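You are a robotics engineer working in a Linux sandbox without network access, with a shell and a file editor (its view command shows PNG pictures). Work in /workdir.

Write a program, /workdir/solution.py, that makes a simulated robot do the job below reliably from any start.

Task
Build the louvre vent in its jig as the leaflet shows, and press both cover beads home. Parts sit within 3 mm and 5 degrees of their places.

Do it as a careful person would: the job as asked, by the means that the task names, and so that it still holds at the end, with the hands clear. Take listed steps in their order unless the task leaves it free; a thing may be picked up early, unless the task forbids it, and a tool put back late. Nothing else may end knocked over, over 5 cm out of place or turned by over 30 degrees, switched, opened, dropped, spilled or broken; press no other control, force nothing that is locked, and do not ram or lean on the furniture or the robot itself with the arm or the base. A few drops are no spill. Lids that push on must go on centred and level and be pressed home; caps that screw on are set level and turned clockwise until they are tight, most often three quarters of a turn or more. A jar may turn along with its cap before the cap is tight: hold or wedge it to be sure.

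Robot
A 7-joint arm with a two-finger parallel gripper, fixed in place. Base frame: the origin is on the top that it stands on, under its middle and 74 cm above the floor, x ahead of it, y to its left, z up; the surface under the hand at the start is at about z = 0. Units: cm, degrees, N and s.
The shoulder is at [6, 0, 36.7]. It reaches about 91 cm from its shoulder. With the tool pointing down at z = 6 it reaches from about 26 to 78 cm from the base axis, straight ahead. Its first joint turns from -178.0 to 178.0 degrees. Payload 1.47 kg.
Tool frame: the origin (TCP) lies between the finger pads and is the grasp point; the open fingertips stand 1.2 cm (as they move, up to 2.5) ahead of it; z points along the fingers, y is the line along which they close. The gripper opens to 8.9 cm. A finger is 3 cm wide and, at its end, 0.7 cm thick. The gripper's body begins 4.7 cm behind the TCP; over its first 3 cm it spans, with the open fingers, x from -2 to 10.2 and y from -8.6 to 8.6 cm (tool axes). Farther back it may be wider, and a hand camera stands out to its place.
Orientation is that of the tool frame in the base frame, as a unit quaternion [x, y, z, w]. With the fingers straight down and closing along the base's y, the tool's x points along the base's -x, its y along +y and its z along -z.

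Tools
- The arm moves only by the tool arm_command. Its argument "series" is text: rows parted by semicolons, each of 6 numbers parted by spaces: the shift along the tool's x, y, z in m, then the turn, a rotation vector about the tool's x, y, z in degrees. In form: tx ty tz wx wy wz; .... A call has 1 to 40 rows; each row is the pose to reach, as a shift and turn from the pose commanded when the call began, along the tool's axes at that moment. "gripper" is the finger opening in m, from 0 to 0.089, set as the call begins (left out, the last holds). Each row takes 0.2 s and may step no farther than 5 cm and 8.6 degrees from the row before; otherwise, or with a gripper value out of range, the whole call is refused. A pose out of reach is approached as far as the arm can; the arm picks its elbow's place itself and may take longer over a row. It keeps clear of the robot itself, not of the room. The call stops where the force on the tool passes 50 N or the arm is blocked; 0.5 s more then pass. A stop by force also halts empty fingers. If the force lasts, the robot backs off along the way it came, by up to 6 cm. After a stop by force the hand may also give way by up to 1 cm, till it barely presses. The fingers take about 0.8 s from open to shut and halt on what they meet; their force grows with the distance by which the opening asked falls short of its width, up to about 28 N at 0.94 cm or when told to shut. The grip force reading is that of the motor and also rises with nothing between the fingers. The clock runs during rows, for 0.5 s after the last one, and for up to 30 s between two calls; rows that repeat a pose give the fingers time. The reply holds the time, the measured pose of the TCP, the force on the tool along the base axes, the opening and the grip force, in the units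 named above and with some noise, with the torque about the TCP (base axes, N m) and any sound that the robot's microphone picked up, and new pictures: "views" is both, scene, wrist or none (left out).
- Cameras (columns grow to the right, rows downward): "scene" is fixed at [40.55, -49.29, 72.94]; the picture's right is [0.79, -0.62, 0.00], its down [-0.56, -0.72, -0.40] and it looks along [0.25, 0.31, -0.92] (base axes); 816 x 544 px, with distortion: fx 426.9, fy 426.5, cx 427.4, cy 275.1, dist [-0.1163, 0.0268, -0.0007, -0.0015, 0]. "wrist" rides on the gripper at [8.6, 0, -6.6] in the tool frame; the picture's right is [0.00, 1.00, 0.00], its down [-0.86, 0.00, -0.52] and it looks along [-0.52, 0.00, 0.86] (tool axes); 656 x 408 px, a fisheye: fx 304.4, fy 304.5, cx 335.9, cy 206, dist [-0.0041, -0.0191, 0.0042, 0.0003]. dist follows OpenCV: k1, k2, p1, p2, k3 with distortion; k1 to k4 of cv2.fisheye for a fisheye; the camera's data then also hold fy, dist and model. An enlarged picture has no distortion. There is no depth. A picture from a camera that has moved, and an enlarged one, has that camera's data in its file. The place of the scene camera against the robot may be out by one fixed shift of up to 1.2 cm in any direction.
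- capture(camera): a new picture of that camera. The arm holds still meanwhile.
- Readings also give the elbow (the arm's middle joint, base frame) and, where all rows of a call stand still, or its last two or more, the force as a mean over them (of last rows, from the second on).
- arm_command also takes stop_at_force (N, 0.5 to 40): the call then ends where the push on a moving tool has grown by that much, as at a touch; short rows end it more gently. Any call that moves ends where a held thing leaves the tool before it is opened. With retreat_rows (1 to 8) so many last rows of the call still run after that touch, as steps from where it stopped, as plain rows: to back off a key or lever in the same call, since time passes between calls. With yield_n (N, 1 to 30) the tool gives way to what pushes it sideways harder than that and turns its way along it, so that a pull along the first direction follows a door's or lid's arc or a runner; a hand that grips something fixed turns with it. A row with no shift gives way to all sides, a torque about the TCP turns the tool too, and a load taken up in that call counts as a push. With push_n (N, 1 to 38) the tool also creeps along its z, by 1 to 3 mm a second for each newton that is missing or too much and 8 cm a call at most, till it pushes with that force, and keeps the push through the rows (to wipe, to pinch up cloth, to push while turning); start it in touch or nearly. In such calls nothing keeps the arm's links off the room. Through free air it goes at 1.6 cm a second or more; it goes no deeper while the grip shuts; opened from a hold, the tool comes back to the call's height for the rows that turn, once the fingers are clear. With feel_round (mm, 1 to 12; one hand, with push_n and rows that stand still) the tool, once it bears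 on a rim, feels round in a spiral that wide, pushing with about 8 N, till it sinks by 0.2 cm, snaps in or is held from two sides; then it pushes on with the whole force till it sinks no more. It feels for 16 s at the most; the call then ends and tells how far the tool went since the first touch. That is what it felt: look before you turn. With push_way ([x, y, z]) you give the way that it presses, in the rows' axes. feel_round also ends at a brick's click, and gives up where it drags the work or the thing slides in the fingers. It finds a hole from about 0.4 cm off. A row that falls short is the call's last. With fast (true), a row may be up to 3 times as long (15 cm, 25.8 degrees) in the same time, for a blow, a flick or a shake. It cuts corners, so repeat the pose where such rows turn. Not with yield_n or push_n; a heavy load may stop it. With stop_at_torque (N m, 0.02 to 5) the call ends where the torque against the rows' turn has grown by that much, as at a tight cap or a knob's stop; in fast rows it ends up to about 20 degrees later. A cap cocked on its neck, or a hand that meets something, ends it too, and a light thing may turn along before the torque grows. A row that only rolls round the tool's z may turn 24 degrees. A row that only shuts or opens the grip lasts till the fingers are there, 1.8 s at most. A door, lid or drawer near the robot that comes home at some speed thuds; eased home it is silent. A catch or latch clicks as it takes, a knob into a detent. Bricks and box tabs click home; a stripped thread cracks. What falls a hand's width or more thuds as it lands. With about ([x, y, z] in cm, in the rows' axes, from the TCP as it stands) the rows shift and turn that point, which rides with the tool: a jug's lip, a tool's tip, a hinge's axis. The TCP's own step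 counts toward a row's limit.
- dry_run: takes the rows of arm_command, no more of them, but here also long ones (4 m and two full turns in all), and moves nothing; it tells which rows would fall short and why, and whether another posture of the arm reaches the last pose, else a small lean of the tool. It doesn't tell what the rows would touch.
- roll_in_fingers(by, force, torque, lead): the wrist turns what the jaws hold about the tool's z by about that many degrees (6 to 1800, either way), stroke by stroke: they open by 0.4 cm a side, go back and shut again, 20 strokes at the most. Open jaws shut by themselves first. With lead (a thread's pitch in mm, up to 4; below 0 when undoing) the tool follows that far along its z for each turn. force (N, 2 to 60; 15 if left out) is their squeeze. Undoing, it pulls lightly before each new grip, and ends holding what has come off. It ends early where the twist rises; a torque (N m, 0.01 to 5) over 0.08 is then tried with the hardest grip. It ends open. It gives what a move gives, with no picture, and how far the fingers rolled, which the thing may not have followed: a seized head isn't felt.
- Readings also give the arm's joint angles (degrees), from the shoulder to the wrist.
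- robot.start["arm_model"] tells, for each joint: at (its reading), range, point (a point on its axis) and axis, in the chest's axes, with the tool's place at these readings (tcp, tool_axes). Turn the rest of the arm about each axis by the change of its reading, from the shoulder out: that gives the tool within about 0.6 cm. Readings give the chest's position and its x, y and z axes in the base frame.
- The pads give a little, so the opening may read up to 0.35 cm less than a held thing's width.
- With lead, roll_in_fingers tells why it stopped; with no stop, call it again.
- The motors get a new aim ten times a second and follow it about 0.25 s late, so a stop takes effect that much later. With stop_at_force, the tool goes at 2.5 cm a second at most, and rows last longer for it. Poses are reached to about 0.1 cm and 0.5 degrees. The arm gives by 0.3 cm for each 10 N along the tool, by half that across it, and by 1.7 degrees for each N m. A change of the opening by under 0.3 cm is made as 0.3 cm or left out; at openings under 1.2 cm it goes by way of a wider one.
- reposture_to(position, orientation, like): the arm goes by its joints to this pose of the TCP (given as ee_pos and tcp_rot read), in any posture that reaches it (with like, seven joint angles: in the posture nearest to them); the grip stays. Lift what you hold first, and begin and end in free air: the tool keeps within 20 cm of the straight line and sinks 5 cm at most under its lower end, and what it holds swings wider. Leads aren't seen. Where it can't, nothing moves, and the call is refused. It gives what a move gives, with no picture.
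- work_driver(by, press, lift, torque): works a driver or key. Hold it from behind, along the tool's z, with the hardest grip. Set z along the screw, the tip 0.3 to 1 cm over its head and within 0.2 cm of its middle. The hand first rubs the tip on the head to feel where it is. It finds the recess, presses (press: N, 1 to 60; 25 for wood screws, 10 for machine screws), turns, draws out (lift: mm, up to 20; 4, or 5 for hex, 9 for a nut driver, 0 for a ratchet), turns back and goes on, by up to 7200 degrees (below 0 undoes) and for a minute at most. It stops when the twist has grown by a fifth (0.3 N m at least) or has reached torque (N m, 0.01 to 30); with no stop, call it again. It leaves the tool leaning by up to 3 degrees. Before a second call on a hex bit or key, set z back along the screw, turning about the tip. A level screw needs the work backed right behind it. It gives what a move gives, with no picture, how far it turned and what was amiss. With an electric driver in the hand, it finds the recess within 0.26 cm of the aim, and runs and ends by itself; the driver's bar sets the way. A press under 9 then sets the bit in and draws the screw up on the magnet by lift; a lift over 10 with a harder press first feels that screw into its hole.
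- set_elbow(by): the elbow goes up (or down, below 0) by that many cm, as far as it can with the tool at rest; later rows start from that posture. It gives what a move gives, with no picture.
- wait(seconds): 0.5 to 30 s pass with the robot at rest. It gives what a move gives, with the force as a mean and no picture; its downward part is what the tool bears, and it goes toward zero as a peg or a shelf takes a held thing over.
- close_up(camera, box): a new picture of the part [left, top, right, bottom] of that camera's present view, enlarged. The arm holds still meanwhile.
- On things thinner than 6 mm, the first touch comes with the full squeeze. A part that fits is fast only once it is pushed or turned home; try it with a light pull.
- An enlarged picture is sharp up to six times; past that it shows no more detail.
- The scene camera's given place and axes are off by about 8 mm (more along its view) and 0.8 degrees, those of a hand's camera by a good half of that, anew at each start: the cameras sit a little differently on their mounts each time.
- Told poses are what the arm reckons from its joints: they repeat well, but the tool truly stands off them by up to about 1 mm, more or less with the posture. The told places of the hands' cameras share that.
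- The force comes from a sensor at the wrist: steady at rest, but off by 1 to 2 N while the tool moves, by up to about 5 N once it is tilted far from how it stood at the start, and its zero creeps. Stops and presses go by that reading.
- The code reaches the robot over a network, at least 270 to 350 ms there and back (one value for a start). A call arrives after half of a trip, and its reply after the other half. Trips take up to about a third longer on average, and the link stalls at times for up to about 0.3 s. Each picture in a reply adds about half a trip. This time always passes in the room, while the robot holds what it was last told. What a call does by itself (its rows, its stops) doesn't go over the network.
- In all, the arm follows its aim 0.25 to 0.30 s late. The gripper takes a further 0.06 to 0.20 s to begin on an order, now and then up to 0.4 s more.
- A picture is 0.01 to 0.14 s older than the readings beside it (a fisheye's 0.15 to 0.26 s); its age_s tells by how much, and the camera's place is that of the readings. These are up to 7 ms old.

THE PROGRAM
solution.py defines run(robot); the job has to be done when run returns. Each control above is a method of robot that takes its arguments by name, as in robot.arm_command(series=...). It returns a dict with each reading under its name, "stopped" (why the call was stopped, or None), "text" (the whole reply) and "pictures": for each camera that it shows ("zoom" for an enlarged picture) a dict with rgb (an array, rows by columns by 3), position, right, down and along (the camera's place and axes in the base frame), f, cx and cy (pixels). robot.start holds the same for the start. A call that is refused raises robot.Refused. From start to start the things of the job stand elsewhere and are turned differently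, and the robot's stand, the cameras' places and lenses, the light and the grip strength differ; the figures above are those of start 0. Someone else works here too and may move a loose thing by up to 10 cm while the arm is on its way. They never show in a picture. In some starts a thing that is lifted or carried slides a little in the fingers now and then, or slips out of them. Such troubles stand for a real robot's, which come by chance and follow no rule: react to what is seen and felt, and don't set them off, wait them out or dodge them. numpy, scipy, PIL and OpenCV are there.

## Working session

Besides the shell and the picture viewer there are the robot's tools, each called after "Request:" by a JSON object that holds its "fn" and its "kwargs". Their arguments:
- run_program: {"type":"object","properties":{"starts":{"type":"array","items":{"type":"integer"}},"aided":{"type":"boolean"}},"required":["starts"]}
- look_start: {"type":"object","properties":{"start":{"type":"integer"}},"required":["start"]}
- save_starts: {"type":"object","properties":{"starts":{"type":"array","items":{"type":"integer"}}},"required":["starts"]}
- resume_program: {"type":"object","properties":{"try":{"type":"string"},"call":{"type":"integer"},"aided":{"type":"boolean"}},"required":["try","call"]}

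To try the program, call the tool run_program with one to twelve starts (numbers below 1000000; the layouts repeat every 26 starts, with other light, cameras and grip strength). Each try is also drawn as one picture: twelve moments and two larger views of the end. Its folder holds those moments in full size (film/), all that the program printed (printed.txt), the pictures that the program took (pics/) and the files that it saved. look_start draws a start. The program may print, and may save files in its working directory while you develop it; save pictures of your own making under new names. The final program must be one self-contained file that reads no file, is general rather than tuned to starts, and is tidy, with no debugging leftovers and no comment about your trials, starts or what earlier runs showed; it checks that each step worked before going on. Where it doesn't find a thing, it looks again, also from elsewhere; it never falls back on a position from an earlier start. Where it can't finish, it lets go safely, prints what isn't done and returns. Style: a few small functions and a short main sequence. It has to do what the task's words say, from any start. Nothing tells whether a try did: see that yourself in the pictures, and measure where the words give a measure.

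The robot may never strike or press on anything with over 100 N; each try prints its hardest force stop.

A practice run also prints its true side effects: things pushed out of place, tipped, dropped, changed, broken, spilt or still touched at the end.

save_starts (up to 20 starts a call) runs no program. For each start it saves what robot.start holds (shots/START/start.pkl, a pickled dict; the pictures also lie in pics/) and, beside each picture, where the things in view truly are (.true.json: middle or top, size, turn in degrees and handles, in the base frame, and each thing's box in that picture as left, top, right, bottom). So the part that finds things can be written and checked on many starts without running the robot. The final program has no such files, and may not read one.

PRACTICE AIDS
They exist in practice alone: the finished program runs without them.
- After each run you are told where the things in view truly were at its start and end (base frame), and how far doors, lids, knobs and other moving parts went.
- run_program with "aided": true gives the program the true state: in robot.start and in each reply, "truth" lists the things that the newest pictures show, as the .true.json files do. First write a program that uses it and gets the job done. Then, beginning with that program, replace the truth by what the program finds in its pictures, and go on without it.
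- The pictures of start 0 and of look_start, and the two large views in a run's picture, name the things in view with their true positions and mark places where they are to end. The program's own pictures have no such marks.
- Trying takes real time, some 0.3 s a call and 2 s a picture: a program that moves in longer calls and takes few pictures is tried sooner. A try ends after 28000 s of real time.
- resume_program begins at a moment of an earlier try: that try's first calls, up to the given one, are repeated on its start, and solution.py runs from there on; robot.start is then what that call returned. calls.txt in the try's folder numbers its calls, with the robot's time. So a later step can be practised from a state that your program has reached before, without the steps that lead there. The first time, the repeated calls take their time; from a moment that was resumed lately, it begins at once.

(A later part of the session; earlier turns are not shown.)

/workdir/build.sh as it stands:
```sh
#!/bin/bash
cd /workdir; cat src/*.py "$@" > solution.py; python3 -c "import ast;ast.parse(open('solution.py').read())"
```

Request:
{"fn": "run_program", "kwargs": {"starts": [130,131,132,133,134,135,136,137,138,139]}}

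```text
start 130: the program ran to its end; ended at 989 s after 518 calls; force stops 0; side effects: none; picture: runs/027_start130/film.png
truly, at the start (base frame, cm): louvre slat middle [40.0, -29.3, 2.5], turned -90.0 degrees; louvre slat middle [40.0, -32.8, 2.5], turned -90.0 degrees; louvre slat middle [40.0, -36.3, 2.5], turned -90.0 degrees; louvre slat middle [40.0, -39.8, 2.5], turned -90.0 degrees; louvre slat middle [40.0, -43.3, 2.5], turned -90.0 degrees; louvre slat middle [40.0, -46.8, 2.5], turned -90.0 degrees; louvre side middle [21.5, 13.5, 2.0], turned -7.0 degrees; louvre end middle [17.2, -34.2, 2.0], turned -111.0 degrees; louvre side middle [28.9, 20.0, 2.0], turned -3.0 degrees; louvre end middle [55.9, -54.1, 2.0], turned 125.0 degrees; cover bead middle [40.0, 26.3, 1.2], turned 0.0 degrees; cover bead middle [35.0, 35.0, 0.9], turned -171.0 degrees; leaflet middle [57.8, -5.0, 13.3], turned -89.0 degrees
truly, at the end (base frame, cm): louvre slat middle [35.0, -15.3, 3.0], turned 90.0 degrees; louvre slat middle [35.0, -12.2, 3.0], turned -90.0 degrees; louvre slat middle [35.0, -9.1, 3.0], turned -90.0 degrees; louvre slat middle [35.0, -6.0, 3.0], turned -90.0 degrees; louvre slat middle [35.0, -2.9, 3.0], turned 90.0 degrees; louvre slat middle [35.0, 0.2, 3.0], turned 90.0 degrees; louvre side middle [27.9, -7.5, 2.8], turned -90.0 degrees; louvre end middle [35.0, 3.7, 2.8], turned -90.0 degrees; louvre side middle [42.1, -7.5, 2.8], turned -90.0 degrees; louvre end middle [35.0, -18.7, 2.8], turned -90.0 degrees; cover bead middle [42.1, -7.5, 4.9], turned -90.0 degrees; cover bead middle [27.9, -7.5, 4.9], turned 90.0 degrees; leaflet middle [57.8, -5.0, 13.3], turned -89.0 degrees
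The vent is built and both beads have snapped home.

start 131: the program ran to its end; ended at 1006 s after 525 calls; force stops 0; side effects: none; picture: runs/027_start131/film.png
truly, at the start (base frame, cm): louvre slat middle [35.0, -19.3, 2.5], turned -90.0 degrees; louvre slat middle [35.0, -22.8, 2.5], turned -90.0 degrees; louvre slat middle [35.0, -26.3, 2.5], turned -90.0 degrees; louvre slat middle [35.0, -29.8, 2.5], turned -90.0 degrees; louvre slat middle [35.0, -33.3, 2.5], turned -90.0 degrees; louvre slat middle [35.0, -36.8, 2.5], turned -90.0 degrees; louvre side middle [25.5, 23.1, 2.0], turned 1.0 degrees; louvre end middle [23.6, -31.8, 2.0], turned -179.0 degrees; louvre side middle [29.4, 29.8, 2.0], turned 6.0 degrees; louvre end middle [11.0, -20.5, 2.0], turned 145.0 degrees; cover bead middle [35.0, 36.3, 1.2], turned 0.0 degrees; cover bead middle [32.9, 49.1, 1.0], turned 39.0 degrees; leaflet middle [53.7, 5.5, 13.3], turned -90.0 degrees
truly, at the end (base frame, cm): louvre slat middle [30.0, -5.3, 3.0], turned 90.0 degrees; louvre slat middle [30.0, -2.2, 3.0], turned -90.0 degrees; louvre slat middle [30.0, 0.9, 3.0], turned -90.0 degrees; louvre slat middle [30.0, 4.0, 3.0], turned -90.0 degrees; louvre slat middle [30.1, 7.1, 3.0], turned -90.0 degrees; louvre slat middle [30.0, 10.2, 3.0], turned -90.0 degrees; louvre side middle [22.9, 2.5, 2.8], turned -90.0 degrees; louvre end middle [30.0, 13.7, 2.8], turned -90.0 degrees; louvre side middle [37.1, 2.5, 2.8], turned -90.0 degrees; louvre end middle [30.0, -8.7, 2.8], turned -90.0 degrees; cover bead middle [37.1, 2.5, 4.9], turned 90.0 degrees; cover bead middle [22.9, 2.5, 4.9], turned 90.0 degrees; leaflet middle [53.7, 5.5, 13.3], turned -90.0 degrees
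Mishap with a part (side): the fingers did not close on it.
The vent is built and both beads have snapped home.

start 132: the program ran to its end; ended at 1318 s after 714 calls; force stops 0; side effects: none; picture: runs/027_start132/film.png
truly, at the start (base frame, cm): louvre slat middle [41.9, 14.7, 2.5], turned -45.0 degrees; louvre slat middle [44.4, 12.2, 2.5], turned -45.0 degrees; louvre slat middle [46.8, 9.7, 2.5], turned -45.0 degrees; louvre slat middle [49.3, 7.3, 2.5], turned -45.0 degrees; louvre slat middle [51.8, 4.8, 2.5], turned -45.0 degrees; louvre slat middle [54.3, 2.3, 2.5], turned -45.0 degrees; louvre side middle [4.7, 36.0, 2.0], turned 43.0 degrees; louvre end middle [29.4, -18.7, 2.0], turned 7.0 degrees; louvre side middle [-9.0, 66.3, 2.0], turned -137.0 degrees; louvre end middle [66.5, 3.6, 2.0], turned -22.0 degrees; cover bead middle [2.6, 54.0, 1.2], turned 45.0 degrees; cover bead middle [-1.2, 57.8, 1.2], turned 45.0 degrees
truly, at the end (base frame, cm): louvre slat middle [28.5, 21.1, 3.0], turned -45.0 degrees; louvre slat middle [26.3, 23.3, 3.0], turned 135.0 degrees; louvre slat middle [24.1, 25.5, 3.0], turned 135.0 degrees; louvre slat middle [21.9, 27.6, 3.0], turned 135.0 degrees; louvre slat middle [19.7, 29.8, 3.0], turned 135.0 degrees; louvre slat middle [17.5, 32.0, 3.0], turned 135.0 degrees; louvre side middle [18.0, 21.5, 2.8], turned -45.0 degrees; louvre end middle [15.1, 34.4, 2.8], turned 135.0 degrees; louvre side middle [28.0, 31.5, 2.8], turned -45.0 degrees; louvre end middle [30.9, 18.6, 2.8], turned -45.0 degrees; cover bead middle [18.0, 21.5, 4.9], turned -45.0 degrees; cover bead middle [28.0, 31.5, 4.9], turned -45.0 degrees; leaflet middle [36.1, 44.3, 13.3], turned -45.0 degrees
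Mishap with a part (slat): it does not go in.
Mishap with a part (bead): it does not go in.
The vent is built and both beads have snapped home.

start 133: the program ran to its end; ended at 1726 s after 859 calls; force stops 0; side effects: none; picture: runs/027_start133/film.png
truly, at the start (base frame, cm): louvre slat middle [41.9, 7.6, 2.5], turned -45.0 degrees; louvre slat middle [44.4, 5.1, 2.5], turned -45.0 degrees; louvre slat middle [46.8, 2.7, 2.5], turned -45.0 degrees; louvre slat middle [49.3, 0.2, 2.5], turned -45.0 degrees; louvre slat middle [51.8, -2.3, 2.5], turned -45.0 degrees; louvre slat middle [54.3, -4.8, 2.5], turned -45.0 degrees; louvre side middle [5.5, 29.7, 2.0], turned 58.0 degrees; louvre end middle [41.6, -17.5, 2.0], turned 113.0 degrees; louvre side middle [-2.6, 35.0, 2.0], turned 58.0 degrees; louvre end middle [27.5, -0.9, 2.0], turned -47.0 degrees; cover bead middle [-8.2, 42.4, 1.1], turned 36.0 degrees; cover bead middle [-13.3, 48.0, 0.9], turned -134.0 degrees; leaflet middle [37.0, 38.3, 13.3], turned -45.0 degrees
truly, at the end (base frame, cm): louvre slat middle [28.5, 14.0, 3.0], turned 135.0 degrees; louvre slat middle [26.3, 16.2, 3.0], turned 135.0 degrees; louvre slat middle [24.1, 18.3, 3.0], turned -45.0 degrees; louvre slat middle [21.9, 20.5, 3.0], turned -45.0 degrees; louvre slat middle [19.7, 22.7, 3.0], turned -45.0 degrees; louvre slat middle [17.5, 24.9, 3.0], turned -45.0 degrees; louvre side middle [18.0, 14.4, 2.8], turned -45.0 degrees; louvre end middle [30.9, 11.5, 2.8], turned 135.0 degrees; louvre side middle [28.0, 24.5, 2.8], turned -45.0 degrees; louvre end middle [15.1, 27.4, 2.8], turned -45.0 degrees; cover bead middle [18.0, 14.4, 4.9], turned 135.0 degrees; cover bead middle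 [28.0, 24.5, 4.9], turned 135.0 degrees; leaflet middle [37.0, 38.3, 13.3], turned -45.0 degrees
Mishap with a part (side): the fingers met something on their way down.
Mishap with a part (bead): it does not go in.
Mishap with a part (bead): the hand was stopped (stopped in row 4: the held thing left the tool; the commanded pose is now the measured one).
Mishap with a part (bead): it does not go in.
The vent is built and both beads have snapped home.

start 134: the program ran to its end; ended at 928 s after 483 calls; force stops 0; side effects: none; picture: runs/027_start134/film.png
truly, at the start (base frame, cm): louvre slat middle [41.9, 14.7, 2.5], turned -45.0 degrees; louvre slat middle [44.4, 12.2, 2.5], turned -45.0 degrees; louvre slat middle [46.8, 9.7, 2.5], turned -45.0 degrees; louvre slat middle [49.3, 7.2, 2.5], turned -45.0 degrees; louvre slat middle [51.8, 4.8, 2.5], turned -45.0 degrees; louvre slat middle [54.3, 2.3, 2.5], turned -45.0 degrees; louvre side middle [1.9, 34.0, 2.0], turned 58.0 degrees; louvre end middle [34.3, -15.6, 2.0], turned -2.0 degrees; louvre side middle [2.1, 43.8, 2.0], turned 45.0 degrees; louvre end middle [65.4, -1.5, 2.0], turned -131.0 degrees; cover bead middle [6.4, 58.1, 1.1], turned 57.0 degrees; cover bead middle [-8.4, 57.1, 1.1], turned -124.0 degrees; leaflet middle [37.6, 45.4, 13.3], turned -45.0 degrees
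truly, at the end (base frame, cm): louvre slat middle [28.5, 21.0, 3.0], turned -45.0 degrees; louvre slat middle [26.3, 23.2, 3.0], turned 135.0 degrees; louvre slat middle [24.1, 25.4, 3.0], turned -45.0 degrees; louvre slat middle [21.9, 27.6, 3.0], turned -45.0 degrees; louvre slat middle [19.7, 29.8, 3.0], turned -45.0 degrees; louvre slat middle [17.5, 32.0, 3.0], turned -45.0 degrees; louvre side middle [18.0, 21.5, 2.8], turned -45.0 degrees; louvre end middle [30.9, 18.6, 2.8], turned 135.0 degrees; louvre side middle [28.0, 31.5, 2.8], turned -45.0 degrees; louvre end middle [15.1, 34.4, 2.8], turned 135.0 degrees; cover bead middle [28.0, 31.5, 4.9], turned -45.0 degrees; cover bead middle [18.0, 21.5, 4.9], turned -45.0 degrees; leaflet middle [37.6, 45.4, 13.3], turned -45.0 degrees
The vent is built and both beads have snapped home.

start 135: the program ran to its end; ended at 949 s after 506 calls; force stops 0; side effects: none; picture: runs/027_start135/film.png
truly, at the start (base frame, cm): louvre slat middle [40.0, -29.2, 2.5], turned -90.0 degrees; louvre slat middle [40.0, -32.7, 2.5], turned -90.0 degrees; louvre slat middle [40.0, -36.2, 2.5], turned -90.0 degrees; louvre slat middle [40.0, -39.7, 2.5], turned -90.0 degrees; louvre slat middle [40.0, -43.2, 2.5], turned -90.0 degrees; louvre slat middle [40.0, -46.7, 2.5], turned -90.0 degrees; louvre side middle [31.8, 11.7, 2.0], turned -2.0 degrees; louvre end middle [26.1, -38.3, 2.0], turned -175.0 degrees; louvre side middle [38.6, 20.7, 2.0], turned -176.0 degrees; louvre end middle [18.4, -29.7, 2.0], turned 16.0 degrees; cover bead middle [40.0, 26.3, 1.2], turned 0.0 degrees; cover bead middle [41.1, 39.6, 1.0], turned -145.0 degrees; leaflet middle [58.7, -4.5, 13.3], turned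 -90.0 degrees
truly, at the end (base frame, cm): louvre slat middle [35.0, -15.3, 3.0], turned -90.0 degrees; louvre slat middle [35.1, -12.2, 3.0], turned -90.0 degrees; louvre slat middle [35.0, -9.1, 3.0], turned -90.0 degrees; louvre slat middle [35.1, -6.0, 3.0], turned -90.0 degrees; louvre slat middle [35.1, -2.9, 3.0], turned 90.0 degrees; louvre slat middle [35.0, 0.2, 3.0], turned 90.0 degrees; louvre side middle [27.9, -7.5, 2.8], turned -90.0 degrees; louvre end middle [35.0, -18.7, 2.8], turned -90.0 degrees; louvre side middle [42.1, -7.5, 2.8], turned -90.0 degrees; louvre end middle [35.0, 3.7, 2.8], turned 90.0 degrees; cover bead middle [42.1, -7.5, 4.9], turned -90.0 degrees; cover bead middle [27.9, -7.5, 4.9], turned 90.0 degrees; leaflet middle [58.7, -4.5, 13.3], turned -90.0 degrees
The vent is built and both beads have snapped home.

start 136: the program ran to its end; ended at 1588 s after 784 calls; force stops 0; side effects: none; picture: runs/027_start136/film.png
truly, at the start (base frame, cm): louvre slat middle [40.0, -24.3, 2.5], turned -90.0 degrees; louvre slat middle [40.0, -27.8, 2.5], turned -90.0 degrees; louvre slat middle [40.0, -31.3, 2.5], turned -90.0 degrees; louvre slat middle [40.0, -34.8, 2.5], turned -90.0 degrees; louvre slat middle [40.0, -38.3, 2.5], turned -90.0 degrees; louvre slat middle [40.0, -41.8, 2.5], turned -90.0 degrees; louvre side middle [29.0, 17.1, 2.0], turned -7.0 degrees; louvre end middle [12.3, -27.9, 2.0], turned -123.0 degrees; louvre side middle [31.8, 23.7, 2.0], turned 176.0 degrees; louvre end middle [16.9, -45.5, 2.0], turned 101.0 degrees; cover bead middle [40.0, 31.3, 1.2], turned 0.0 degrees; cover bead middle [29.2, 47.3, 0.9], turned -27.0 degrees; leaflet middle [58.5, 3.3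, 13.3], turned -90.0 degrees
truly, at the end (base frame, cm): louvre slat middle [35.0, -10.3, 3.0], turned -90.0 degrees; louvre slat middle [35.1, -7.2, 3.0], turned -90.0 degrees; louvre slat middle [35.0, -4.1, 3.0], turned 90.0 degrees; louvre slat middle [35.0, -1.0, 3.0], turned 90.0 degrees; louvre slat middle [35.0, 2.1, 3.0], turned 90.0 degrees; louvre slat middle [35.0, 5.2, 3.0], turned 90.0 degrees; louvre side middle [27.9, -2.5, 2.8], turned -90.0 degrees; louvre end middle [35.0, -13.7, 2.8], turned -90.0 degrees; louvre side middle [42.1, -2.5, 2.8], turned -90.0 degrees; louvre end middle [35.0, 8.7, 2.8], turned 90.0 degrees; cover bead middle [27.9, -2.5, 4.9], turned -90.0 degrees; cover bead middle [42.1, -2.5, 4.9], turned 90.0 degrees; leaflet middle [58.5, 3.3, 13.3], turned -90.0 degrees
Mishap with a part (side): the hand was stopped (stopped in row 5: the held thing left the tool; the commanded pose is now the measured one).
Mishap with a part (side): the arm was stopped on its way (the held thing left the tool; the commanded pose is now the measured one).
Mishap with a part (side): the picture does not show it clearly in the fingers.
Mishap with a part (end): the hand was stopped (stopped in row 7: the held thing left the tool; the commanded pose is now the measured one).
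Mishap with a part (bead): the hand was stopped (stopped in row 8: the held thing left the tool; the commanded pose is now the measured one).
The vent is built and both beads have snapped home.

start 137: the program ran to its end; ended at 920 s after 469 calls; force stops 0; side effects: none; picture: runs/027_start137/film.png
truly, at the start (base frame, cm): louvre slat middle [40.0, -39.3, 2.5], turned -90.0 degrees; louvre slat middle [40.0, -42.8, 2.5], turned -90.0 degrees; louvre slat middle [40.0, -46.3, 2.5], turned -90.0 degrees; louvre slat middle [40.0, -49.8, 2.5], turned -90.0 degrees; louvre slat middle [40.0, -53.3, 2.5], turned -90.0 degrees; louvre slat middle [40.0, -56.8, 2.5], turned -90.0 degrees; louvre side middle [27.2, 2.7, 2.0], turned -7.0 degrees; louvre end middle [22.4, -31.7, 2.0], turned -165.0 degrees; louvre side middle [22.1, 10.6, 2.0], turned -8.0 degrees; louvre end middle [28.6, -52.8, 2.0], turned -10.0 degrees; cover bead middle [29.1, 30.0, 0.9], turned 2.0 degrees; cover bead middle [40.0, 21.7, 1.2], turned 0.0 degrees; leaflet middle [57.2, -13.5, 13.3], turned -89.0 degrees
truly, at the end (base frame, cm): louvre slat middle [35.0, -25.3, 3.0], turned 90.0 degrees; louvre slat middle [35.0, -22.2, 3.0], turned 90.0 degrees; louvre slat middle [35.0, -19.1, 3.0], turned 90.0 degrees; louvre slat middle [35.0, -16.0, 3.0], turned -90.0 degrees; louvre slat middle [35.0, -12.9, 3.0], turned -90.0 degrees; louvre slat middle [35.0, -9.8, 3.0], turned -90.0 degrees; louvre side middle [27.9, -17.5, 2.8], turned -90.0 degrees; louvre end middle [35.0, -6.3, 2.8], turned -90.0 degrees; louvre side middle [42.1, -17.5, 2.8], turned -90.0 degrees; louvre end middle [35.0, -28.7, 2.8], turned 90.0 degrees; cover bead middle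 [27.9, -17.5, 4.9], turned -90.0 degrees; cover bead middle [42.1, -17.5, 4.9], turned -90.0 degrees; leaflet middle [57.2, -13.5, 13.3], turned -89.0 degrees
The vent is built and both beads have snapped home.

start 138: the program ran to its end; ended at 945 s after 506 calls; force stops 0; side effects: none; picture: runs/027_start138/film.png
truly, at the start (base frame, cm): louvre slat middle [35.0, -34.3, 2.5], turned -90.0 degrees; louvre slat middle [35.0, -37.8, 2.5], turned -90.0 degrees; louvre slat middle [35.0, -41.3, 2.5], turned -90.0 degrees; louvre slat middle [35.0, -44.8, 2.5], turned -90.0 degrees; louvre slat middle [35.0, -48.3, 2.5], turned -90.0 degrees; louvre slat middle [35.0, -51.8, 2.5], turned -90.0 degrees; louvre side middle [25.6, 6.9, 2.0], turned -12.0 degrees; louvre end middle [19.7, -33.7, 2.0], turned 27.0 degrees; louvre side middle [21.3, 14.2, 2.0], turned 3.0 degrees; louvre end middle [32.2, -60.3, 2.0], turned -79.0 degrees; cover bead middle [35.0, 21.3, 1.2], turned 0.0 degrees; cover bead middle [31.0, 30.4, 1.1], turned -173.0 degrees; leaflet middle [52.9, -9.1, 13.3], turned -88.0 degrees
truly, at the end (base frame, cm): louvre slat middle [30.0, -20.3, 3.0], turned -90.0 degrees; louvre slat middle [30.1, -17.2, 3.0], turned -90.0 degrees; louvre slat middle [30.0, -14.1, 3.0], turned -90.0 degrees; louvre slat middle [30.0, -11.0, 3.0], turned -90.0 degrees; louvre slat middle [30.1, -7.9, 3.0], turned -90.0 degrees; louvre slat middle [30.0, -4.8, 3.0], turned -90.0 degrees; louvre side middle [22.9, -12.5, 2.8], turned -90.0 degrees; louvre end middle [30.0, -1.3, 2.8], turned 90.0 degrees; louvre side middle [37.1, -12.5, 2.8], turned -90.0 degrees; louvre end middle [30.0, -23.7, 2.8], turned -90.0 degrees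; cover bead middle [37.1, -12.5, 4.9], turned -90.0 degrees; cover bead middle [22.9, -12.5, 4.9], turned 90.0 degrees; leaflet middle [52.9, -9.1, 13.3], turned -88.0 degrees
The vent is built and both beads have snapped home.

start 139: the program ran to its end; ended at 1117 s after 575 calls; force stops 0; side effects: none; picture: runs/027_start139/film.png
truly, at the start (base frame, cm): louvre slat middle [40.0, -19.3, 2.5], turned -90.0 degrees; louvre slat middle [40.0, -22.8, 2.5], turned -90.0 degrees; louvre slat middle [40.0, -26.3, 2.5], turned -90.0 degrees; louvre slat middle [40.0, -29.8, 2.5], turned -90.0 degrees; louvre slat middle [40.0, -33.3, 2.5], turned -90.0 degrees; louvre slat middle [40.0, -36.8, 2.5], turned -90.0 degrees; louvre side middle [28.4, 22.5, 2.0], turned -176.0 degrees; louvre end middle [20.2, 2.4, 2.0], turned -150.0 degrees; louvre side middle [26.5, 29.6, 2.0], turned 9.0 degrees; louvre end middle [12.9, -20.2, 2.0], turned 141.0 degrees; cover bead middle [40.0, 36.3, 1.2], turned 0.0 degrees; cover bead middle [37.1, 48.8, 1.0], turned -134.0 degrees; leaflet middle [58.7, 5.5, 13.3], turned -90.0 degrees
truly, at the end (base frame, cm): louvre slat middle [35.0, -5.3, 3.0], turned 90.0 degrees; louvre slat middle [35.0, -2.2, 3.0], turned 90.0 degrees; louvre slat middle [35.0, 0.9, 3.0], turned 90.0 degrees; louvre slat middle [35.1, 4.0, 3.0], turned 90.0 degrees; louvre slat middle [35.0, 7.1, 3.0], turned 90.0 degrees; louvre slat middle [34.9, 10.2, 3.0], turned 90.0 degrees; louvre side middle [27.9, 2.5, 2.8], turned -90.0 degrees; louvre end middle [35.0, 13.7, 2.8], turned -90.0 degrees; louvre side middle [42.1, 2.5, 2.8], turned -90.0 degrees; louvre end middle [35.0, -8.7, 2.8], turned -90.0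 degrees; cover bead middle [42.1, 2.5, 4.9], turned 90.0 degrees; cover bead middle [27.9, 2.5, 4.9], turned 90.0 degrees; leaflet middle [58.7, 5.5, 13.3], turned -90.0 degrees
Mishap with a part (side): it does not go in.
The vent is built and both beads have snapped home.
```

View /workdir/runs/027_start133/film.png

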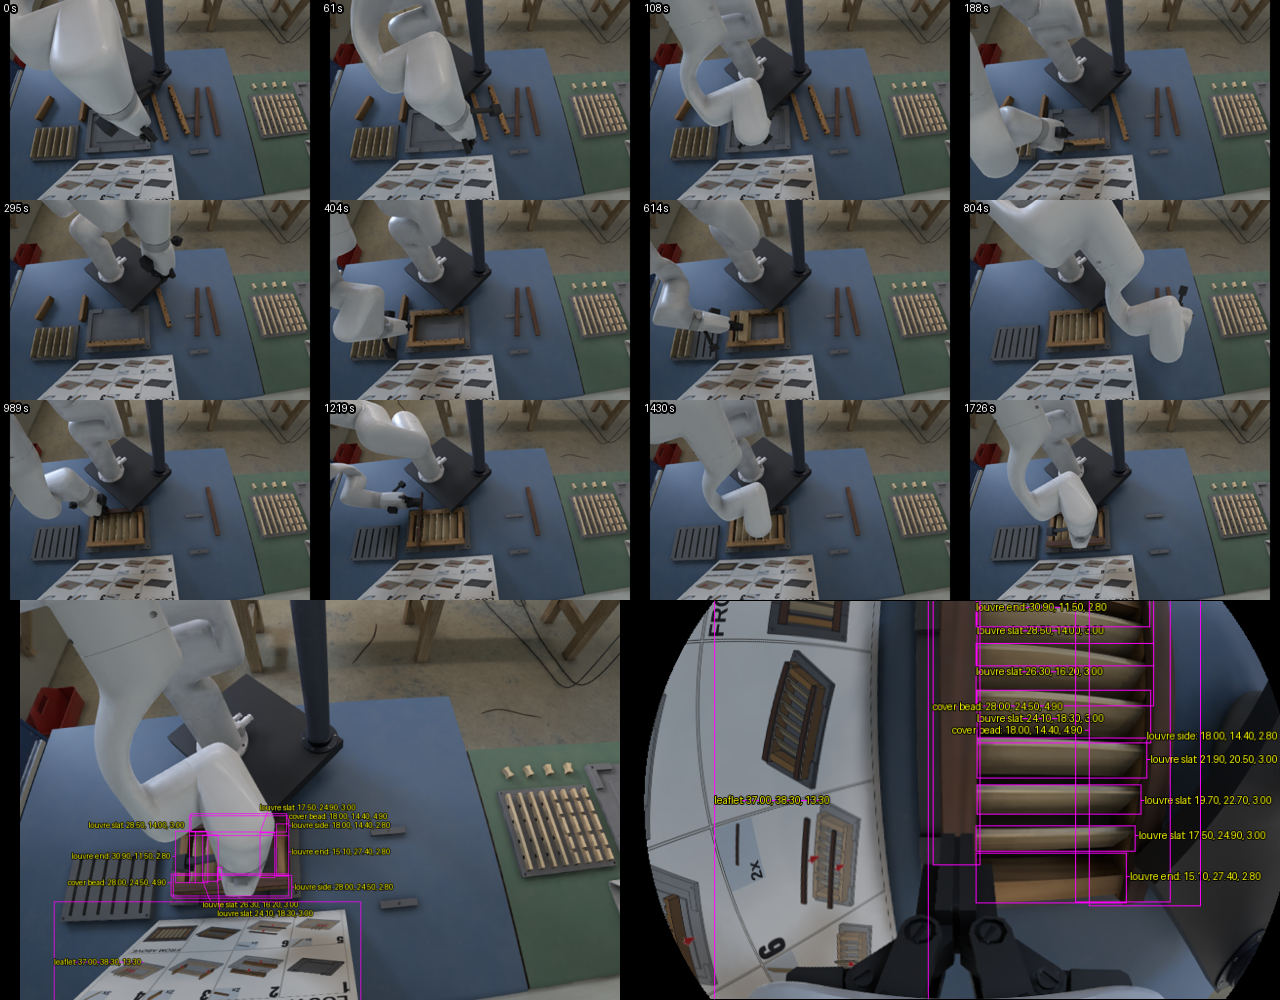

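```bash
cd /workdir && cp solution.py dev/solution_027.py && rm -rf dev/src_c11 && cp -r src dev/src_c11; ls runs/027_start133 runs/027_start133/pics | head -30; wc -l runs/027_start133/calls.txt; head -5 runs/027_start133/calls.txt; cat dev/t_dbg.py; cat dev/res.sh
```

```text
runs/027_start133:
calls.txt
film
film.png
pics
printed.txt
solution.py

runs/027_start133/pics:
000_scene.json
000_scene.png
000_wrist.json
000_wrist.png
008_zoom.json
008_zoom.png
011_zoom.json
011_zoom.png
016_zoom.json
016_zoom.png
020_zoom.json
020_zoom.png
024_zoom.json
024_zoom.png
027_zoom.json
027_zoom.png
031_zoom.json
031_zoom.png
035_zoom.json
035_zoom.png
038_zoom.json
855 runs/027_start133/calls.txt
1 2.9 s reposture_to
2 5.7 s reposture_to
3 7.8 s reposture_to
4 10.2 s reposture_to
5 11.6 s wait


# ---- dev only
import pickle, time, traceback, base64, zlib, sys
np.set_printoptions(precision=2, suppress=True, linewidth=170)
FITS,VIEWS,CHECK,LOG=[],[],[],[]
DBG={'on':False}
RESUME=None
def say(*a): LOG.append(' '.join(str(x) for x in a))
_print=print
def print(*a): say('PRINT',*a);_print(*a)
_fit,_refit=fit,refit
def logfit(tag,views,shape,guess,spread,boxes,pose,share):
    if DBG['on']:
        say(f"  {tag}#{len(FITS)} {shape.name} v{[v.n for v in views]} {share:.2f} d={difference(guess,pose)}")
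        FITS.append(dict(views=[v.n for v in views],shape=shape.name,samples=zlib.compress(shape.samples.astype(np.float32).tobytes()) if shape.name=='group' else None,sboxes=shape.boxes,
                         hand=1 if shape is SIDES[1] else -1 if shape is SIDES[-1] else 0,guess=guess,spread=spread,boxes=list(boxes),pose=pose,share=share))
    return pose,share
def fit(views,shape,guess,spread,boxes=(),camera_spread=()): return logfit('fit',views,shape,guess,spread,boxes,*_fit(views,shape,guess,spread,boxes,camera_spread))
def refit(views,shape,guess,spread,bench,boxes=()): return logfit('refit#fit',views,shape,guess,spread,boxes,*_refit(views,shape,guess,spread,bench,boxes))
_recognise=recognise
def recognise(views,backdrops,part,outlines,boxes):
    r=_recognise(views,backdrops,part,outlines,boxes);logfit('recognised',views,r[0],part.pose,ABOUT,boxes,r[1],r[2]);return r
_look=Scene.look
def look(self,*a,**k):
    v=_look(self,*a,**k);v.n=len(VIEWS);v.tcp=self.arm.tcp;v.opening=self.arm.opening
    d=dict(v.__dict__);d['image']=cv2.imencode('.png',np.clip(np.exp(d['image'])-11.5,0,255).astype(np.uint8))[1];VIEWS.append(d);return v
Scene.look=look
def dump(**more):
    pickle.dump(dict(views=VIEWS,fits=FITS,v8=True,**more),open('log.pkl','wb'));open('log.txt','w').write('\n'.join(LOG)+'\n')
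class Counting:
    def __init__(s,robot): s.r,s.n,s.start,s.Refused=robot,0,robot.start,robot.Refused
    def __getattr__(s,name):
        def call(**k):
            try: r=getattr(s.r,name)(**k);s.n+=1
            except s.Refused as e: say('   REFUSED',s.n,name,e,{a:np.round(b,2) for a,b in k.items() if a!='series'},'from',STATE['sc'].arm.joints);raise
            if r.get('stopped'): say('   STOP',s.n,name,r['stopped'],r.get('ft_force'))
            if 'out of reach' in r.get('text',''): say('   SHORT',s.n,r['text'].partition('the arm can:')[2].split('\n')[0],r['joint angles'])
            if 'heard:' in r.get('text',''): say('   HEARD',s.n,r['text'].partition('heard:')[2].strip().split('\n')[0])
            return r
        return call
_note=Arm.note
def note(self,reply):
    _note(self,reply);self.time=reply.get('time_s');self.force=np.array(reply['ft_force'])
Arm.note=note
def trace(cls,name,info=None):
    f=getattr(cls,name)
    def g(self,*a,**k):
        r=f(self,*a,**k);arm=getattr(self,'arm',self)
        say(f' {name} c{arm.robot.n} t{arm.time}',info(self,a,r) if info else '');return r
    setattr(cls,name,g)
rollof=lambda p:round(np.degrees(np.arctan2(p[2,1],p[2,2])))
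trace(Arm,'touch',lambda s,a,r:f'left {r:.2f} {difference(s.tcp,a[0][-1])} F{s.force}')
trace(Arm,'press',lambda s,a,r:f'z {s.tcp[2,3]:.2f} F{s.force}')
trace(Arm,'grip',lambda s,a,r:f'{a[0]:.2f} -> {s.opening}')
trace(Scene,'inspect',lambda s,a,r:f'{r} v{len(VIEWS)-2}')
trace(Scene,'circle')
trace(Scene,'locate',lambda s,a,r:f'{a[0].name} {a[0].middle()} jig {apply(inv(s.jig),a[0].middle()).round(1)} yaw {heading(inv(s.jig)@a[0].pose):.1f} roll {rollof(a[0].pose)} pitch {np.degrees(a[0].pose[2,0]):.1f}')
trace(Fitter,'pick',lambda s,a,r:f'grasp {difference(DOWN if a[0].hold.grasp[0,0]>0 else turn(z=180)@DOWN,a[0].hold.grasp)} to {(inv(s.scene.jig)@a[0].entry[-1])[:3,3]} roll {rollof(a[0].entry[-1])}')
trace(Fitter,'sight',lambda s,a,r:f'seat {difference(a[0].pose,r)}')
trace(Fitter,'measure_held',lambda s,a,r:f'slid {difference(inv(s.plan.hold.grasp),s.held)}')
trace(Fitter,'deviation',lambda s,a,r:r)
for _n in ('drag','release','put_down','let_go','push_on','press_home'): trace(Fitter,_n)
SH={'s1':SIDES[1],'s-1':SIDES[-1],'sp':PLAIN_SIDE,'e':END,'b':BEAD,'l':SLAT}
def checkpoint(arm,sc,label):
    arm.rest()
    lens={k:(v if k!='rgb' else v.shape) for k,v in sc.lens.items()}
    st=dict(n=arm.robot.n,label=label,kin=dict(arm.kinematics.__dict__),aim=arm.aim,lens=lens,
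            scene={k:v for k,v in sc.__dict__.items() if k not in('robot','arm','lens','parts','chart')},
            parts=[{**p.__dict__,'shape':[k for k,v in SH.items() if v is p.shape][0]} for p in sc.parts])
    CHECK.append((st['n'],label,pickle.dumps(st)));say(f'== {label} call {st["n"]} t={arm.time}')
_build_in=Fitter.build_in
def build_in(self,parts,*a):
    DBG['on']=True;name=parts[0].name;k=DBG[name]=DBG.get(name,0)+1
    if k>sum(p.state=='built in' for p in parts): checkpoint(self.arm,self.scene,name);_build_in(self,parts,*a)
Fitter.build_in=build_in
STATE={}
_ainit,_sinit=Arm.__init__,Scene.__init__
def ainit(arm,robot):
    if RESUME is None: return _ainit(arm,robot)
    st=STATE['st']=pickle.loads(zlib.decompress(base64.b64decode(RESUME)));robot.n=st['n']
    arm.robot=robot;arm.kinematics=Kinematics.__new__(Kinematics);arm.kinematics.__dict__.update(st['kin'])
    arm.snaps=0;arm.balked=False;arm.random=np.random.default_rng(0);arm.note(robot.start);arm.aim,arm.load=st['aim'],[]
def sinit(sc,robot,arm):
    STATE['sc']=sc
    if RESUME is None: return _sinit(sc,robot,arm)
    st=STATE['st'];sc.__dict__.update(st['scene']);sc.robot,sc.arm=robot,arm;sc.lens={**st['lens'],'rgb':np.zeros(st['lens']['rgb'],np.uint8)}
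    sc.parts=[];sc.survey=lambda:None
    for d in st['parts']:
        p=Part.__new__(Part);p.__dict__.update(d);p.shape=SH[d['shape']];sc.parts.append(p)
Arm.__init__,Scene.__init__=ainit,sinit
_run=run
def run(robot):
    try: _run(Counting(robot))
    except Exception: print(traceback.format_exc())
    sc=STATE['sc'];say('cam',difference(np.eye(4),sc.error),'t',sc.arm.time);dump(jig=sc.jig,check=CHECK,bench=sc.bench,kin=sc.arm.kinematics.__dict__,card=sc.card)
#!/bin/bash
# res.sh RUNPREFIX CALL tail...
cd /workdir; python3 - "$1" "$2" > /tmp/resume.py <<'P'
import sys,glob,pickle,base64,zlib
L=pickle.load(open(glob.glob(f'/workdir/runs/{sys.argv[1]}*/log.pkl')[0],'rb'))
c=[c for c in L['check'] if c[0]==int(sys.argv[2])][0]
print('RESUME=%r'%base64.b64encode(zlib.compress(c[2])))
P
shift 2; ./build.sh dev/t_dbg.py /tmp/resume.py "$@"
```

```bash
cd /workdir && awk 'NR>=440 && NR<=760' runs/027_start133/calls.txt | awk '{printf "%s:%s:%s ", $1,$2,substr($4,1,3)} END{print ""}' | fold -w 200; sed -n 470,480p runs/027_start133/calls.txt; cat runs/027_start133/pics/*_zoom.json | head -c 900; cat dev/mt.py
```

```text
440:908.6:wai 441:909.0:clo 442:911.5:arm 443:913.3:arm 444:914.7:wai 445:916.0:arm 446:917.8:arm 447:919.2:wai 448:919.6:clo 449:922.0:arm 450:923.8:arm 451:925.2:wai 452:926.6:arm 453:928.3:arm 454:
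929.8:wai 455:930.1:clo 456:932.6:arm 457:934.6:arm 458:936.0:wai 459:937.3:arm 460:939.1:arm 461:940.5:wai 462:941.0:clo 463:943.4:arm 464:945.1:arm 465:946.5:wai 466:947.9:arm 467:949.6:arm 468:951.
0:wai 469:951.4:clo 470:953.9:arm 471:955.7:arm 472:957.1:wai 473:958.4:arm 474:960.2:arm 475:961.5:wai 476:962.0:clo 477:964.4:arm 478:966.3:arm 479:967.7:wai 480:969.0:arm 481:970.9:arm 482:972.4:wa
i 483:972.8:clo 484:975.2:arm 485:976.8:arm 486:978.2:wai 487:979.5:arm 488:981.2:arm 489:982.6:wai 490:983.1:clo 491:985.8:arm 492:987.6:arm 493:989.0:wai 494:990.4:arm 495:991.9:wai 496:993.3:arm 49
7:997.0:arm 498:999.1:arm 499:1001.1:arm 500:1003.7:rep 501:1006.4:rep 502:1008.8:rep 503:1011.3:rep 504:1012.7:wai 505:1013.1:clo 506:1015.9:rep 507:1018.5:rep 508:1019.9:wai 509:1020.4:clo 510:1024.
7:rep 511:1026.1:wai 512:1026.5:clo 513:1029.6:rep 514:1031.0:wai 515:1031.4:clo 516:1034.6:rep 517:1036.1:wai 518:1036.5:clo 519:1040.6:rep 520:1042.1:wai 521:1042.4:clo 522:1046.9:rep 523:1048.3:wai
 524:1048.7:clo 525:1053.7:arm 526:1057.3:rep 527:1060.9:rep 528:1062.3:wai 529:1062.7:clo 530:1068.4:arm 531:1070.3:arm 532:1071.9:arm 533:1073.4:wai 534:1076.2:arm 535:1079.0:rep 536:1080.4:wai 537:
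1080.8:clo 538:1085.3:rep 539:1086.7:wai 540:1087.1:clo 541:1091.5:rep 542:1093.8:rep 543:1095.2:wai 544:1095.7:clo 545:1097.7:rep 546:1099.9:rep 547:1101.3:wai 548:1101.7:clo 549:1104.1:rep 550:1105.
5:wai 551:1105.9:clo 552:1110.1:rep 553:1111.5:wai 554:1111.9:clo 555:1115.1:rep 556:1117.8:rep 557:1119.2:wai 558:1119.6:clo 559:1127.0:arm 560:1129.0:rep 561:1130.4:wai 562:1136.4:arm 563:1137.9:arm
 564:1144.4:arm 565:1146.5:arm 566:1147.9:wai 567:1151.5:arm 568:1154.5:rep 569:1157.3:rep 570:1158.8:wai 571:1159.1:clo 572:1162.1:rep 573:1164.7:rep 574:1166.1:wai 575:1166.5:clo 576:1172.4:arm 577:
1175.7:rep 578:1179.0:rep 579:1182.2:rep 580:1183.7:wai 581:1184.1:clo 582:1189.0:arm 583:1191.4:arm 584:1194.6:arm 585:1196.0:wai 586:1198.2:rep 587:1201.9:arm 588:1203.9:rep 589:1206.5:rep 590:1208.
5:rep 591:1209.9:wai 592:1211.4:wai 593:1211.8:clo 594:1214.7:arm 595:1218.8:arm 596:1220.2:wai 597:1222.2:arm 598:1224.2:arm 599:1225.5:wai 600:1229.2:arm 601:1233.0:rep 602:1236.5:rep 603:1238.0:wai
 604:1238.3:clo 605:1241.9:rep 606:1245.1:rep 607:1248.3:rep 608:1249.7:wai 609:1250.2:clo 610:1255.3:arm 611:1259.7:rep 612:1261.1:wai 613:1261.5:clo 614:1266.3:arm 615:1268.3:arm 616:1270.3:arm 617:
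1271.7:wai 618:1273.6:rep 619:1275.0:rep 620:1276.5:wai 621:1277.9:wai 622:1278.4:clo 623:1281.6:arm 624:1285.7:arm 625:1287.1:wai 626:1288.9:arm 627:1291.0:arm 628:1292.5:wai 629:1294.0:arm 630:1297.
2:rep 631:1298.7:wai 632:1299.0:clo 633:1302.5:rep 634:1305.8:rep 635:1309.0:rep 636:1310.4:wai 637:1310.8:clo 638:1318.9:arm 639:1321.7:rep 640:1324.4:rep 641:1327.0:rep 642:1329.7:rep 643:1331.1:wai
 644:1331.5:clo 645:1336.7:arm 646:1338.8:arm 647:1340.9:arm 648:1342.2:wai 649:1345.6:rep 650:1348.4:rep 651:1352.8:rep 652:1357.5:rep 653:1359.7:rep 654:1361.1:wai 655:1362.5:wai 656:1364.0:arm 657:
1365.4:wai 658:1365.8:clo 659:1368.2:arm 660:1370.0:arm 661:1371.4:wai 662:1373.6:arm 663:1375.4:arm 664:1376.8:wai 665:1377.2:clo 666:1379.6:arm 667:1381.5:arm 668:1382.8:arm 669:1384.3:wai 670:1386.
0:arm 671:1388.0:arm 672:1389.4:wai 673:1389.9:clo 674:1392.4:arm 675:1395.5:rep 676:1397.8:rep 677:1400.5:rep 678:1403.1:rep 679:1405.1:rep 680:1406.5:wai 681:1410.0:arm 682:1411.9:arm 683:1414.3:arm
 684:1416.0:arm 685:1417.5:arm 686:1420.6:rep 687:1423.4:rep 688:1424.8:wai 689:1428.4:arm 690:1430.3:arm 691:1432.7:arm 692:1434.4:arm 693:1435.8:wai 694:1438.2:arm 695:1440.8:rep 696:1442.9:rep 697:
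1444.2:wai 698:1444.6:clo 699:1447.3:rep 700:1448.7:wai 701:1449.0:clo 702:1454.5:arm 703:1458.7:rep 704:1460.2:wai 705:1460.6:clo 706:1465.5:arm 707:1467.5:arm 708:1470.0:arm 709:1471.4:wai 710:1473.
7:rep 711:1475.9:rep 712:1477.4:rep 713:1478.8:wai 714:1480.3:wai 715:1481.8:arm 716:1483.2:wai 717:1483.7:clo 718:1486.1:arm 719:1488.0:arm 720:1489.5:wai 721:1490.8:arm 722:1492.6:arm 723:1494.0:wai
 724:1494.4:clo 725:1496.9:arm 726:1498.9:arm 727:1500.3:wai 728:1501.7:arm 729:1503.4:arm 730:1504.7:wai 731:1505.2:clo 732:1507.5:arm 733:1509.4:arm 734:1510.8:wai 735:1512.2:arm 736:1514.0:arm 737:
1515.4:wai 738:1515.8:clo 739:1518.2:arm 740:1520.2:arm 741:1521.6:wai 742:1522.9:arm 743:1524.7:arm 744:1526.1:wai 745:1526.5:clo 746:1528.9:arm 747:1530.9:arm 748:1532.3:wai 749:1533.6:arm 750:1535.
4:arm 751:1536.8:wai 752:1537.2:clo 753:1539.6:arm 754:1541.5:arm 755:1542.9:wai 756:1544.3:arm 757:1546.0:arm 758:1547.4:wai 759:1547.9:clo 760:1550.4:arm 
470 953.9 s arm_command
471 955.7 s arm_command
472 957.1 s wait
473 958.4 s arm_command
474 960.2 s arm_command
475 961.5 s wait
476 962.0 s close_up
477 964.4 s arm_command
478 966.3 s arm_command
479 967.7 s wait
480 969.0 s arm_command
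{"position": [-2.12, -47.01, 50.22], "right": [-0.9857, 0.168, -0.0001], "down": [0.1649, 0.9673, 0.1931], "along": [0.0325, 0.1903, -0.9811], "f": 271.6, "cx": 327.6, "cy": 332.6, "age_s": 0.219}{"position": [19.25, -45.87, 50.25], "right": [-0.9601, -0.2797, 0.0028], "down": [-0.2738, 0.9419, 0.1946], "along": [-0.0571, 0.1862, -0.9809], "f": 271.6, "cx": 327.6, "cy": 332.6, "age_s": 0.237}{"position": [38.03, -35.6, 50.27], "right": [-0.7429, -0.6694, -0.0029], "down": [-0.6567, 0.728, 0.1968], "along": [-0.1297, 0.1481, -0.9805], "f": 271.6, "cx": 327.6, "cy": 332.6, "age_s": 0.231}{"position": [50.43, -17.96, 50.29], "right": [-0.3734, -0.9277, -0.0034], "down": [-0.9103, 0.3657, 0.1941], "along": [-0.1788, 0.0756, -0.9809], "f": 271.6, "cx": 327.6, "cy": 332.6, "age_s": 0.239}{"position": [53.81, 3.3, 50.27], "right": [0.0674, -0.9977, -0.0], "down": [-0.9785, -0.0661, 0.195], "aloimport cv2,numpy as np,sys
def mont(ims,out,n=2,scale=1):
    ims=[cv2.imread(x) if isinstance(x,str) else x for x in ims]
    if scale!=1: ims=[cv2.resize(i,None,fx=scale,fy=scale,interpolation=cv2.INTER_AREA if scale<1 else cv2.INTER_CUBIC) for i in ims]
    h=max(i.shape[0] for i in ims);w=max(i.shape[1] for i in ims)
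    ims=[cv2.copyMakeBorder(i,0,h-i.shape[0],0,w-i.shape[1],0) for i in ims]
    while len(ims)%n: ims.append(ims[0]*0)
    cv2.imwrite(out,np.vstack([np.hstack(ims[k:k+n]) for k in range(0,len(ims),n)]))
if __name__=='__main__':
    mont(sys.argv[4:],sys.argv[1],int(sys.argv[2]),float(sys.argv[3]))
```

```bash
cd /workdir && P=runs/027_start133/pics; ls $P | grep png | tr '\n' ' ' | tail -c 1500; python3 dev/mt.py pics/m.png 3 0.7 $P/441_zoom.png $P/490_zoom.png $P/658_zoom.png $P/665_zoom.png $P/717_zoom.png $P/759_zoom.png
```

```text
.png 072_zoom.png 077_zoom.png 097_zoom.png 106_zoom.png 118_zoom.png 123_zoom.png 128_zoom.png 137_zoom.png 142_zoom.png 146_zoom.png 151_zoom.png 155_zoom.png 160_zoom.png 164_zoom.png 170_zoom.png 186_zoom.png 194_zoom.png 200_zoom.png 203_zoom.png 208_zoom.png 219_zoom.png 220_zoom.png 229_zoom.png 234_zoom.png 238_zoom.png 243_zoom.png 256_zoom.png 257_zoom.png 266_zoom.png 273_zoom.png 284_zoom.png 292_zoom.png 299_zoom.png 310_zoom.png 318_zoom.png 325_zoom.png 336_zoom.png 344_zoom.png 350_zoom.png 361_zoom.png 369_zoom.png 376_zoom.png 387_zoom.png 396_zoom.png 402_zoom.png 414_zoom.png 422_zoom.png 426_zoom.png 429_zoom.png 432_zoom.png 437_zoom.png 442_zoom.png 446_zoom.png 451_zoom.png 466_zoom.png 473_zoom.png 480_zoom.png 488_zoom.png 495_zoom.png 502_zoom.png 509_zoom.png 517_zoom.png 524_zoom.png 531_zoom.png 538_zoom.png 545_zoom.png 561_zoom.png 565_zoom.png 568_zoom.png 571_zoom.png 574_zoom.png 578_zoom.png 581_zoom.png 586_zoom.png 594_zoom.png 597_zoom.png 601_zoom.png 606_zoom.png 609_zoom.png 612_zoom.png 616_zoom.png 630_zoom.png 634_zoom.png 640_zoom.png 653_zoom.png 665_zoom.png 670_zoom.png 674_zoom.png 683_zoom.png 694_zoom.png 699_zoom.png 706_zoom.png 721_zoom.png 728_zoom.png 736_zoom.png 762_zoom.png 765_zoom.png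 769_zoom.png 781_zoom.png 788_zoom.png 795_zoom.png 803_zoom.png 810_zoom.png 817_zoom.png 824_zoom.png 831_zoom.png 838_zoom.png 845_zoom.png 853_zoom.png 860_zoom.png 877_zoom.png 880_zoom.png 885_zoom.png 898_zoom.png 906_zoom.png [ WARN:0@0.009] global loadsave.cpp:275 findDecoder imread_('runs/027_start133/pics/441_zoom.png'): can't open/read file: check file path/integrity
[ WARN:0@0.009] global loadsave.cpp:275 findDecoder imread_('runs/027_start133/pics/490_zoom.png'): can't open/read file: check file path/integrity
[ WARN:0@0.009] global loadsave.cpp:275 findDecoder imread_('runs/027_start133/pics/658_zoom.png'): can't open/read file: check file path/integrity
[ WARN:0@0.036] global loadsave.cpp:275 findDecoder imread_('runs/027_start133/pics/717_zoom.png'): can't open/read file: check file path/integrity
[ WARN:0@0.036] global loadsave.cpp:275 findDecoder imread_('runs/027_start133/pics/759_zoom.png'): can't open/read file: check file path/integrity
Traceback (most recent call last):
  File "/workdir/dev/mt.py", line 10, in <module>
    mont(sys.argv[4:],sys.argv[1],int(sys.argv[2]),float(sys.argv[3]))
    ~~~~^^^^^^^^^^^^^^^^^^^^^^^^^^^^^^^^^^^^^^^^^^^^^^^^^^^^^^^^^^^^^^
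  File "/workdir/dev/mt.py", line 4, in mont
    if scale!=1: ims=[cv2.resize(i,None,fx=scale,fy=scale,interpolation=cv2.INTER_AREA if scale<1 else cv2.INTER_CUBIC) for i in ims]
                      ~~~~~~~~~~^^^^^^^^^^^^^^^^^^^^^^^^^^^^^^^^^^^^^^^^^^^^^^^^^^^^^^^^^^^^^^^^^^^^^^^^^^^^^^^^^^^^^^^
cv2.error: OpenCV(4.12.0) /io/opencv/modules/imgproc/src/resize.cpp:4208: error: (-215:Assertion failed) !ssize.empty() in function 'resize'
```

View /workdir/pics/m.png

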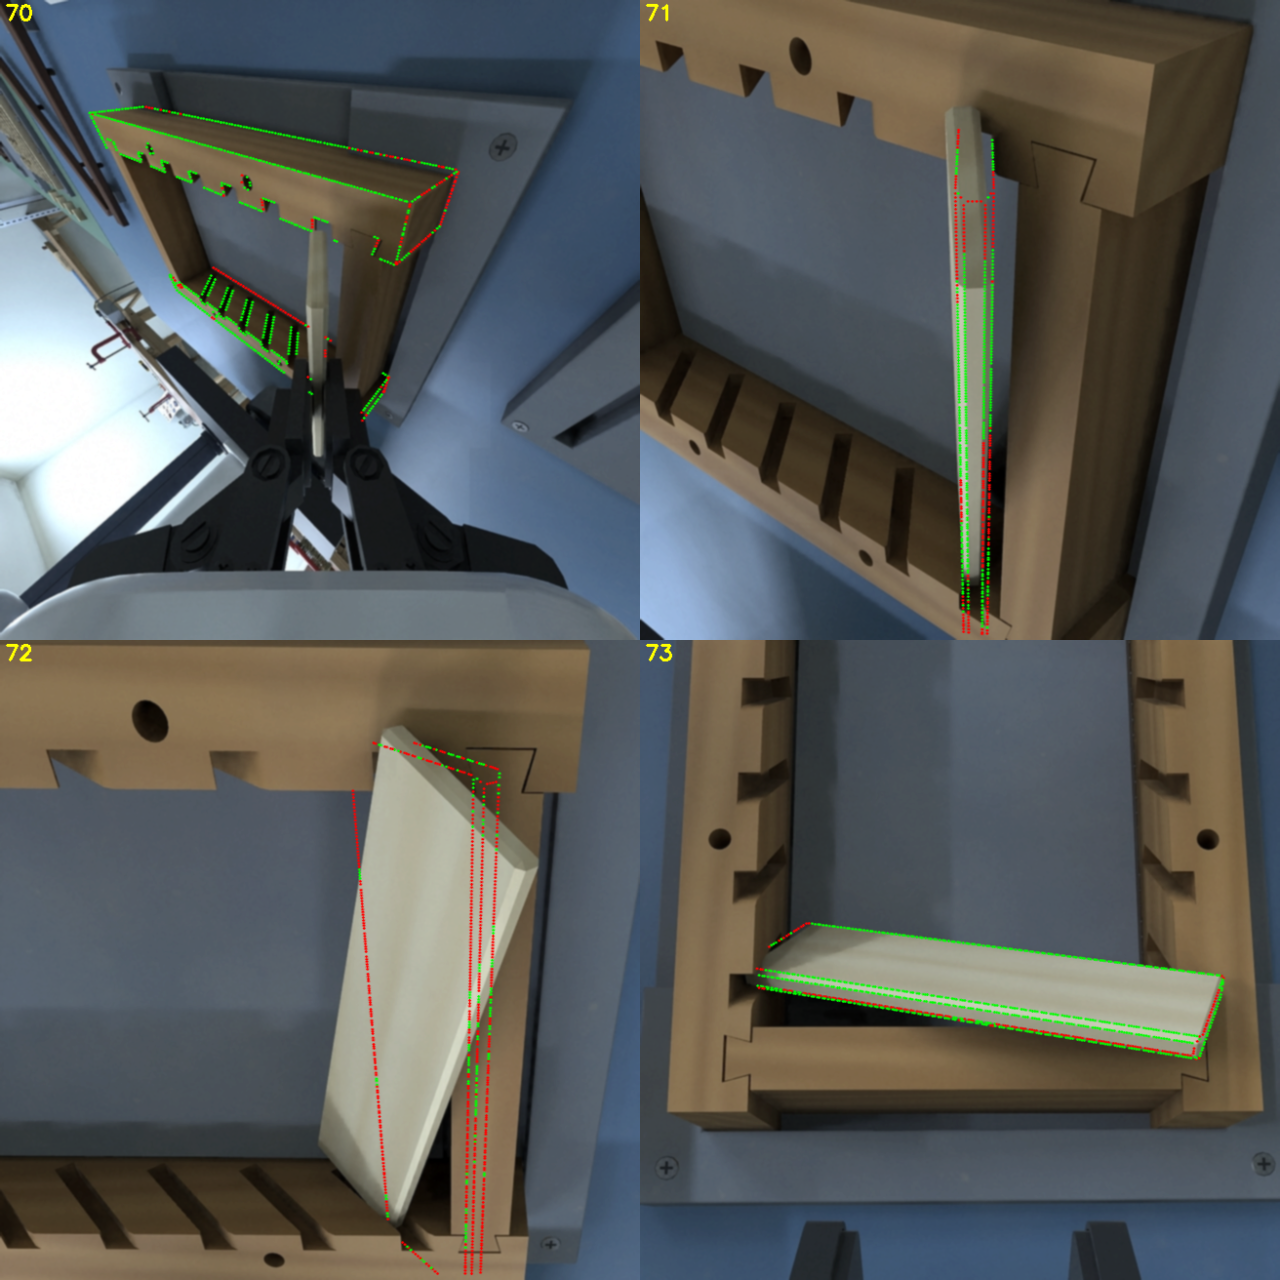

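```bash
cd /workdir && P=runs/027_start133/pics; python3 dev/mt.py pics/m.png 3 0.7 $P/466_zoom.png $P/545_zoom.png $P/721_zoom.png $P/728_zoom.png $P/781_zoom.png $P/898_zoom.png
```

```text
(no output)
```

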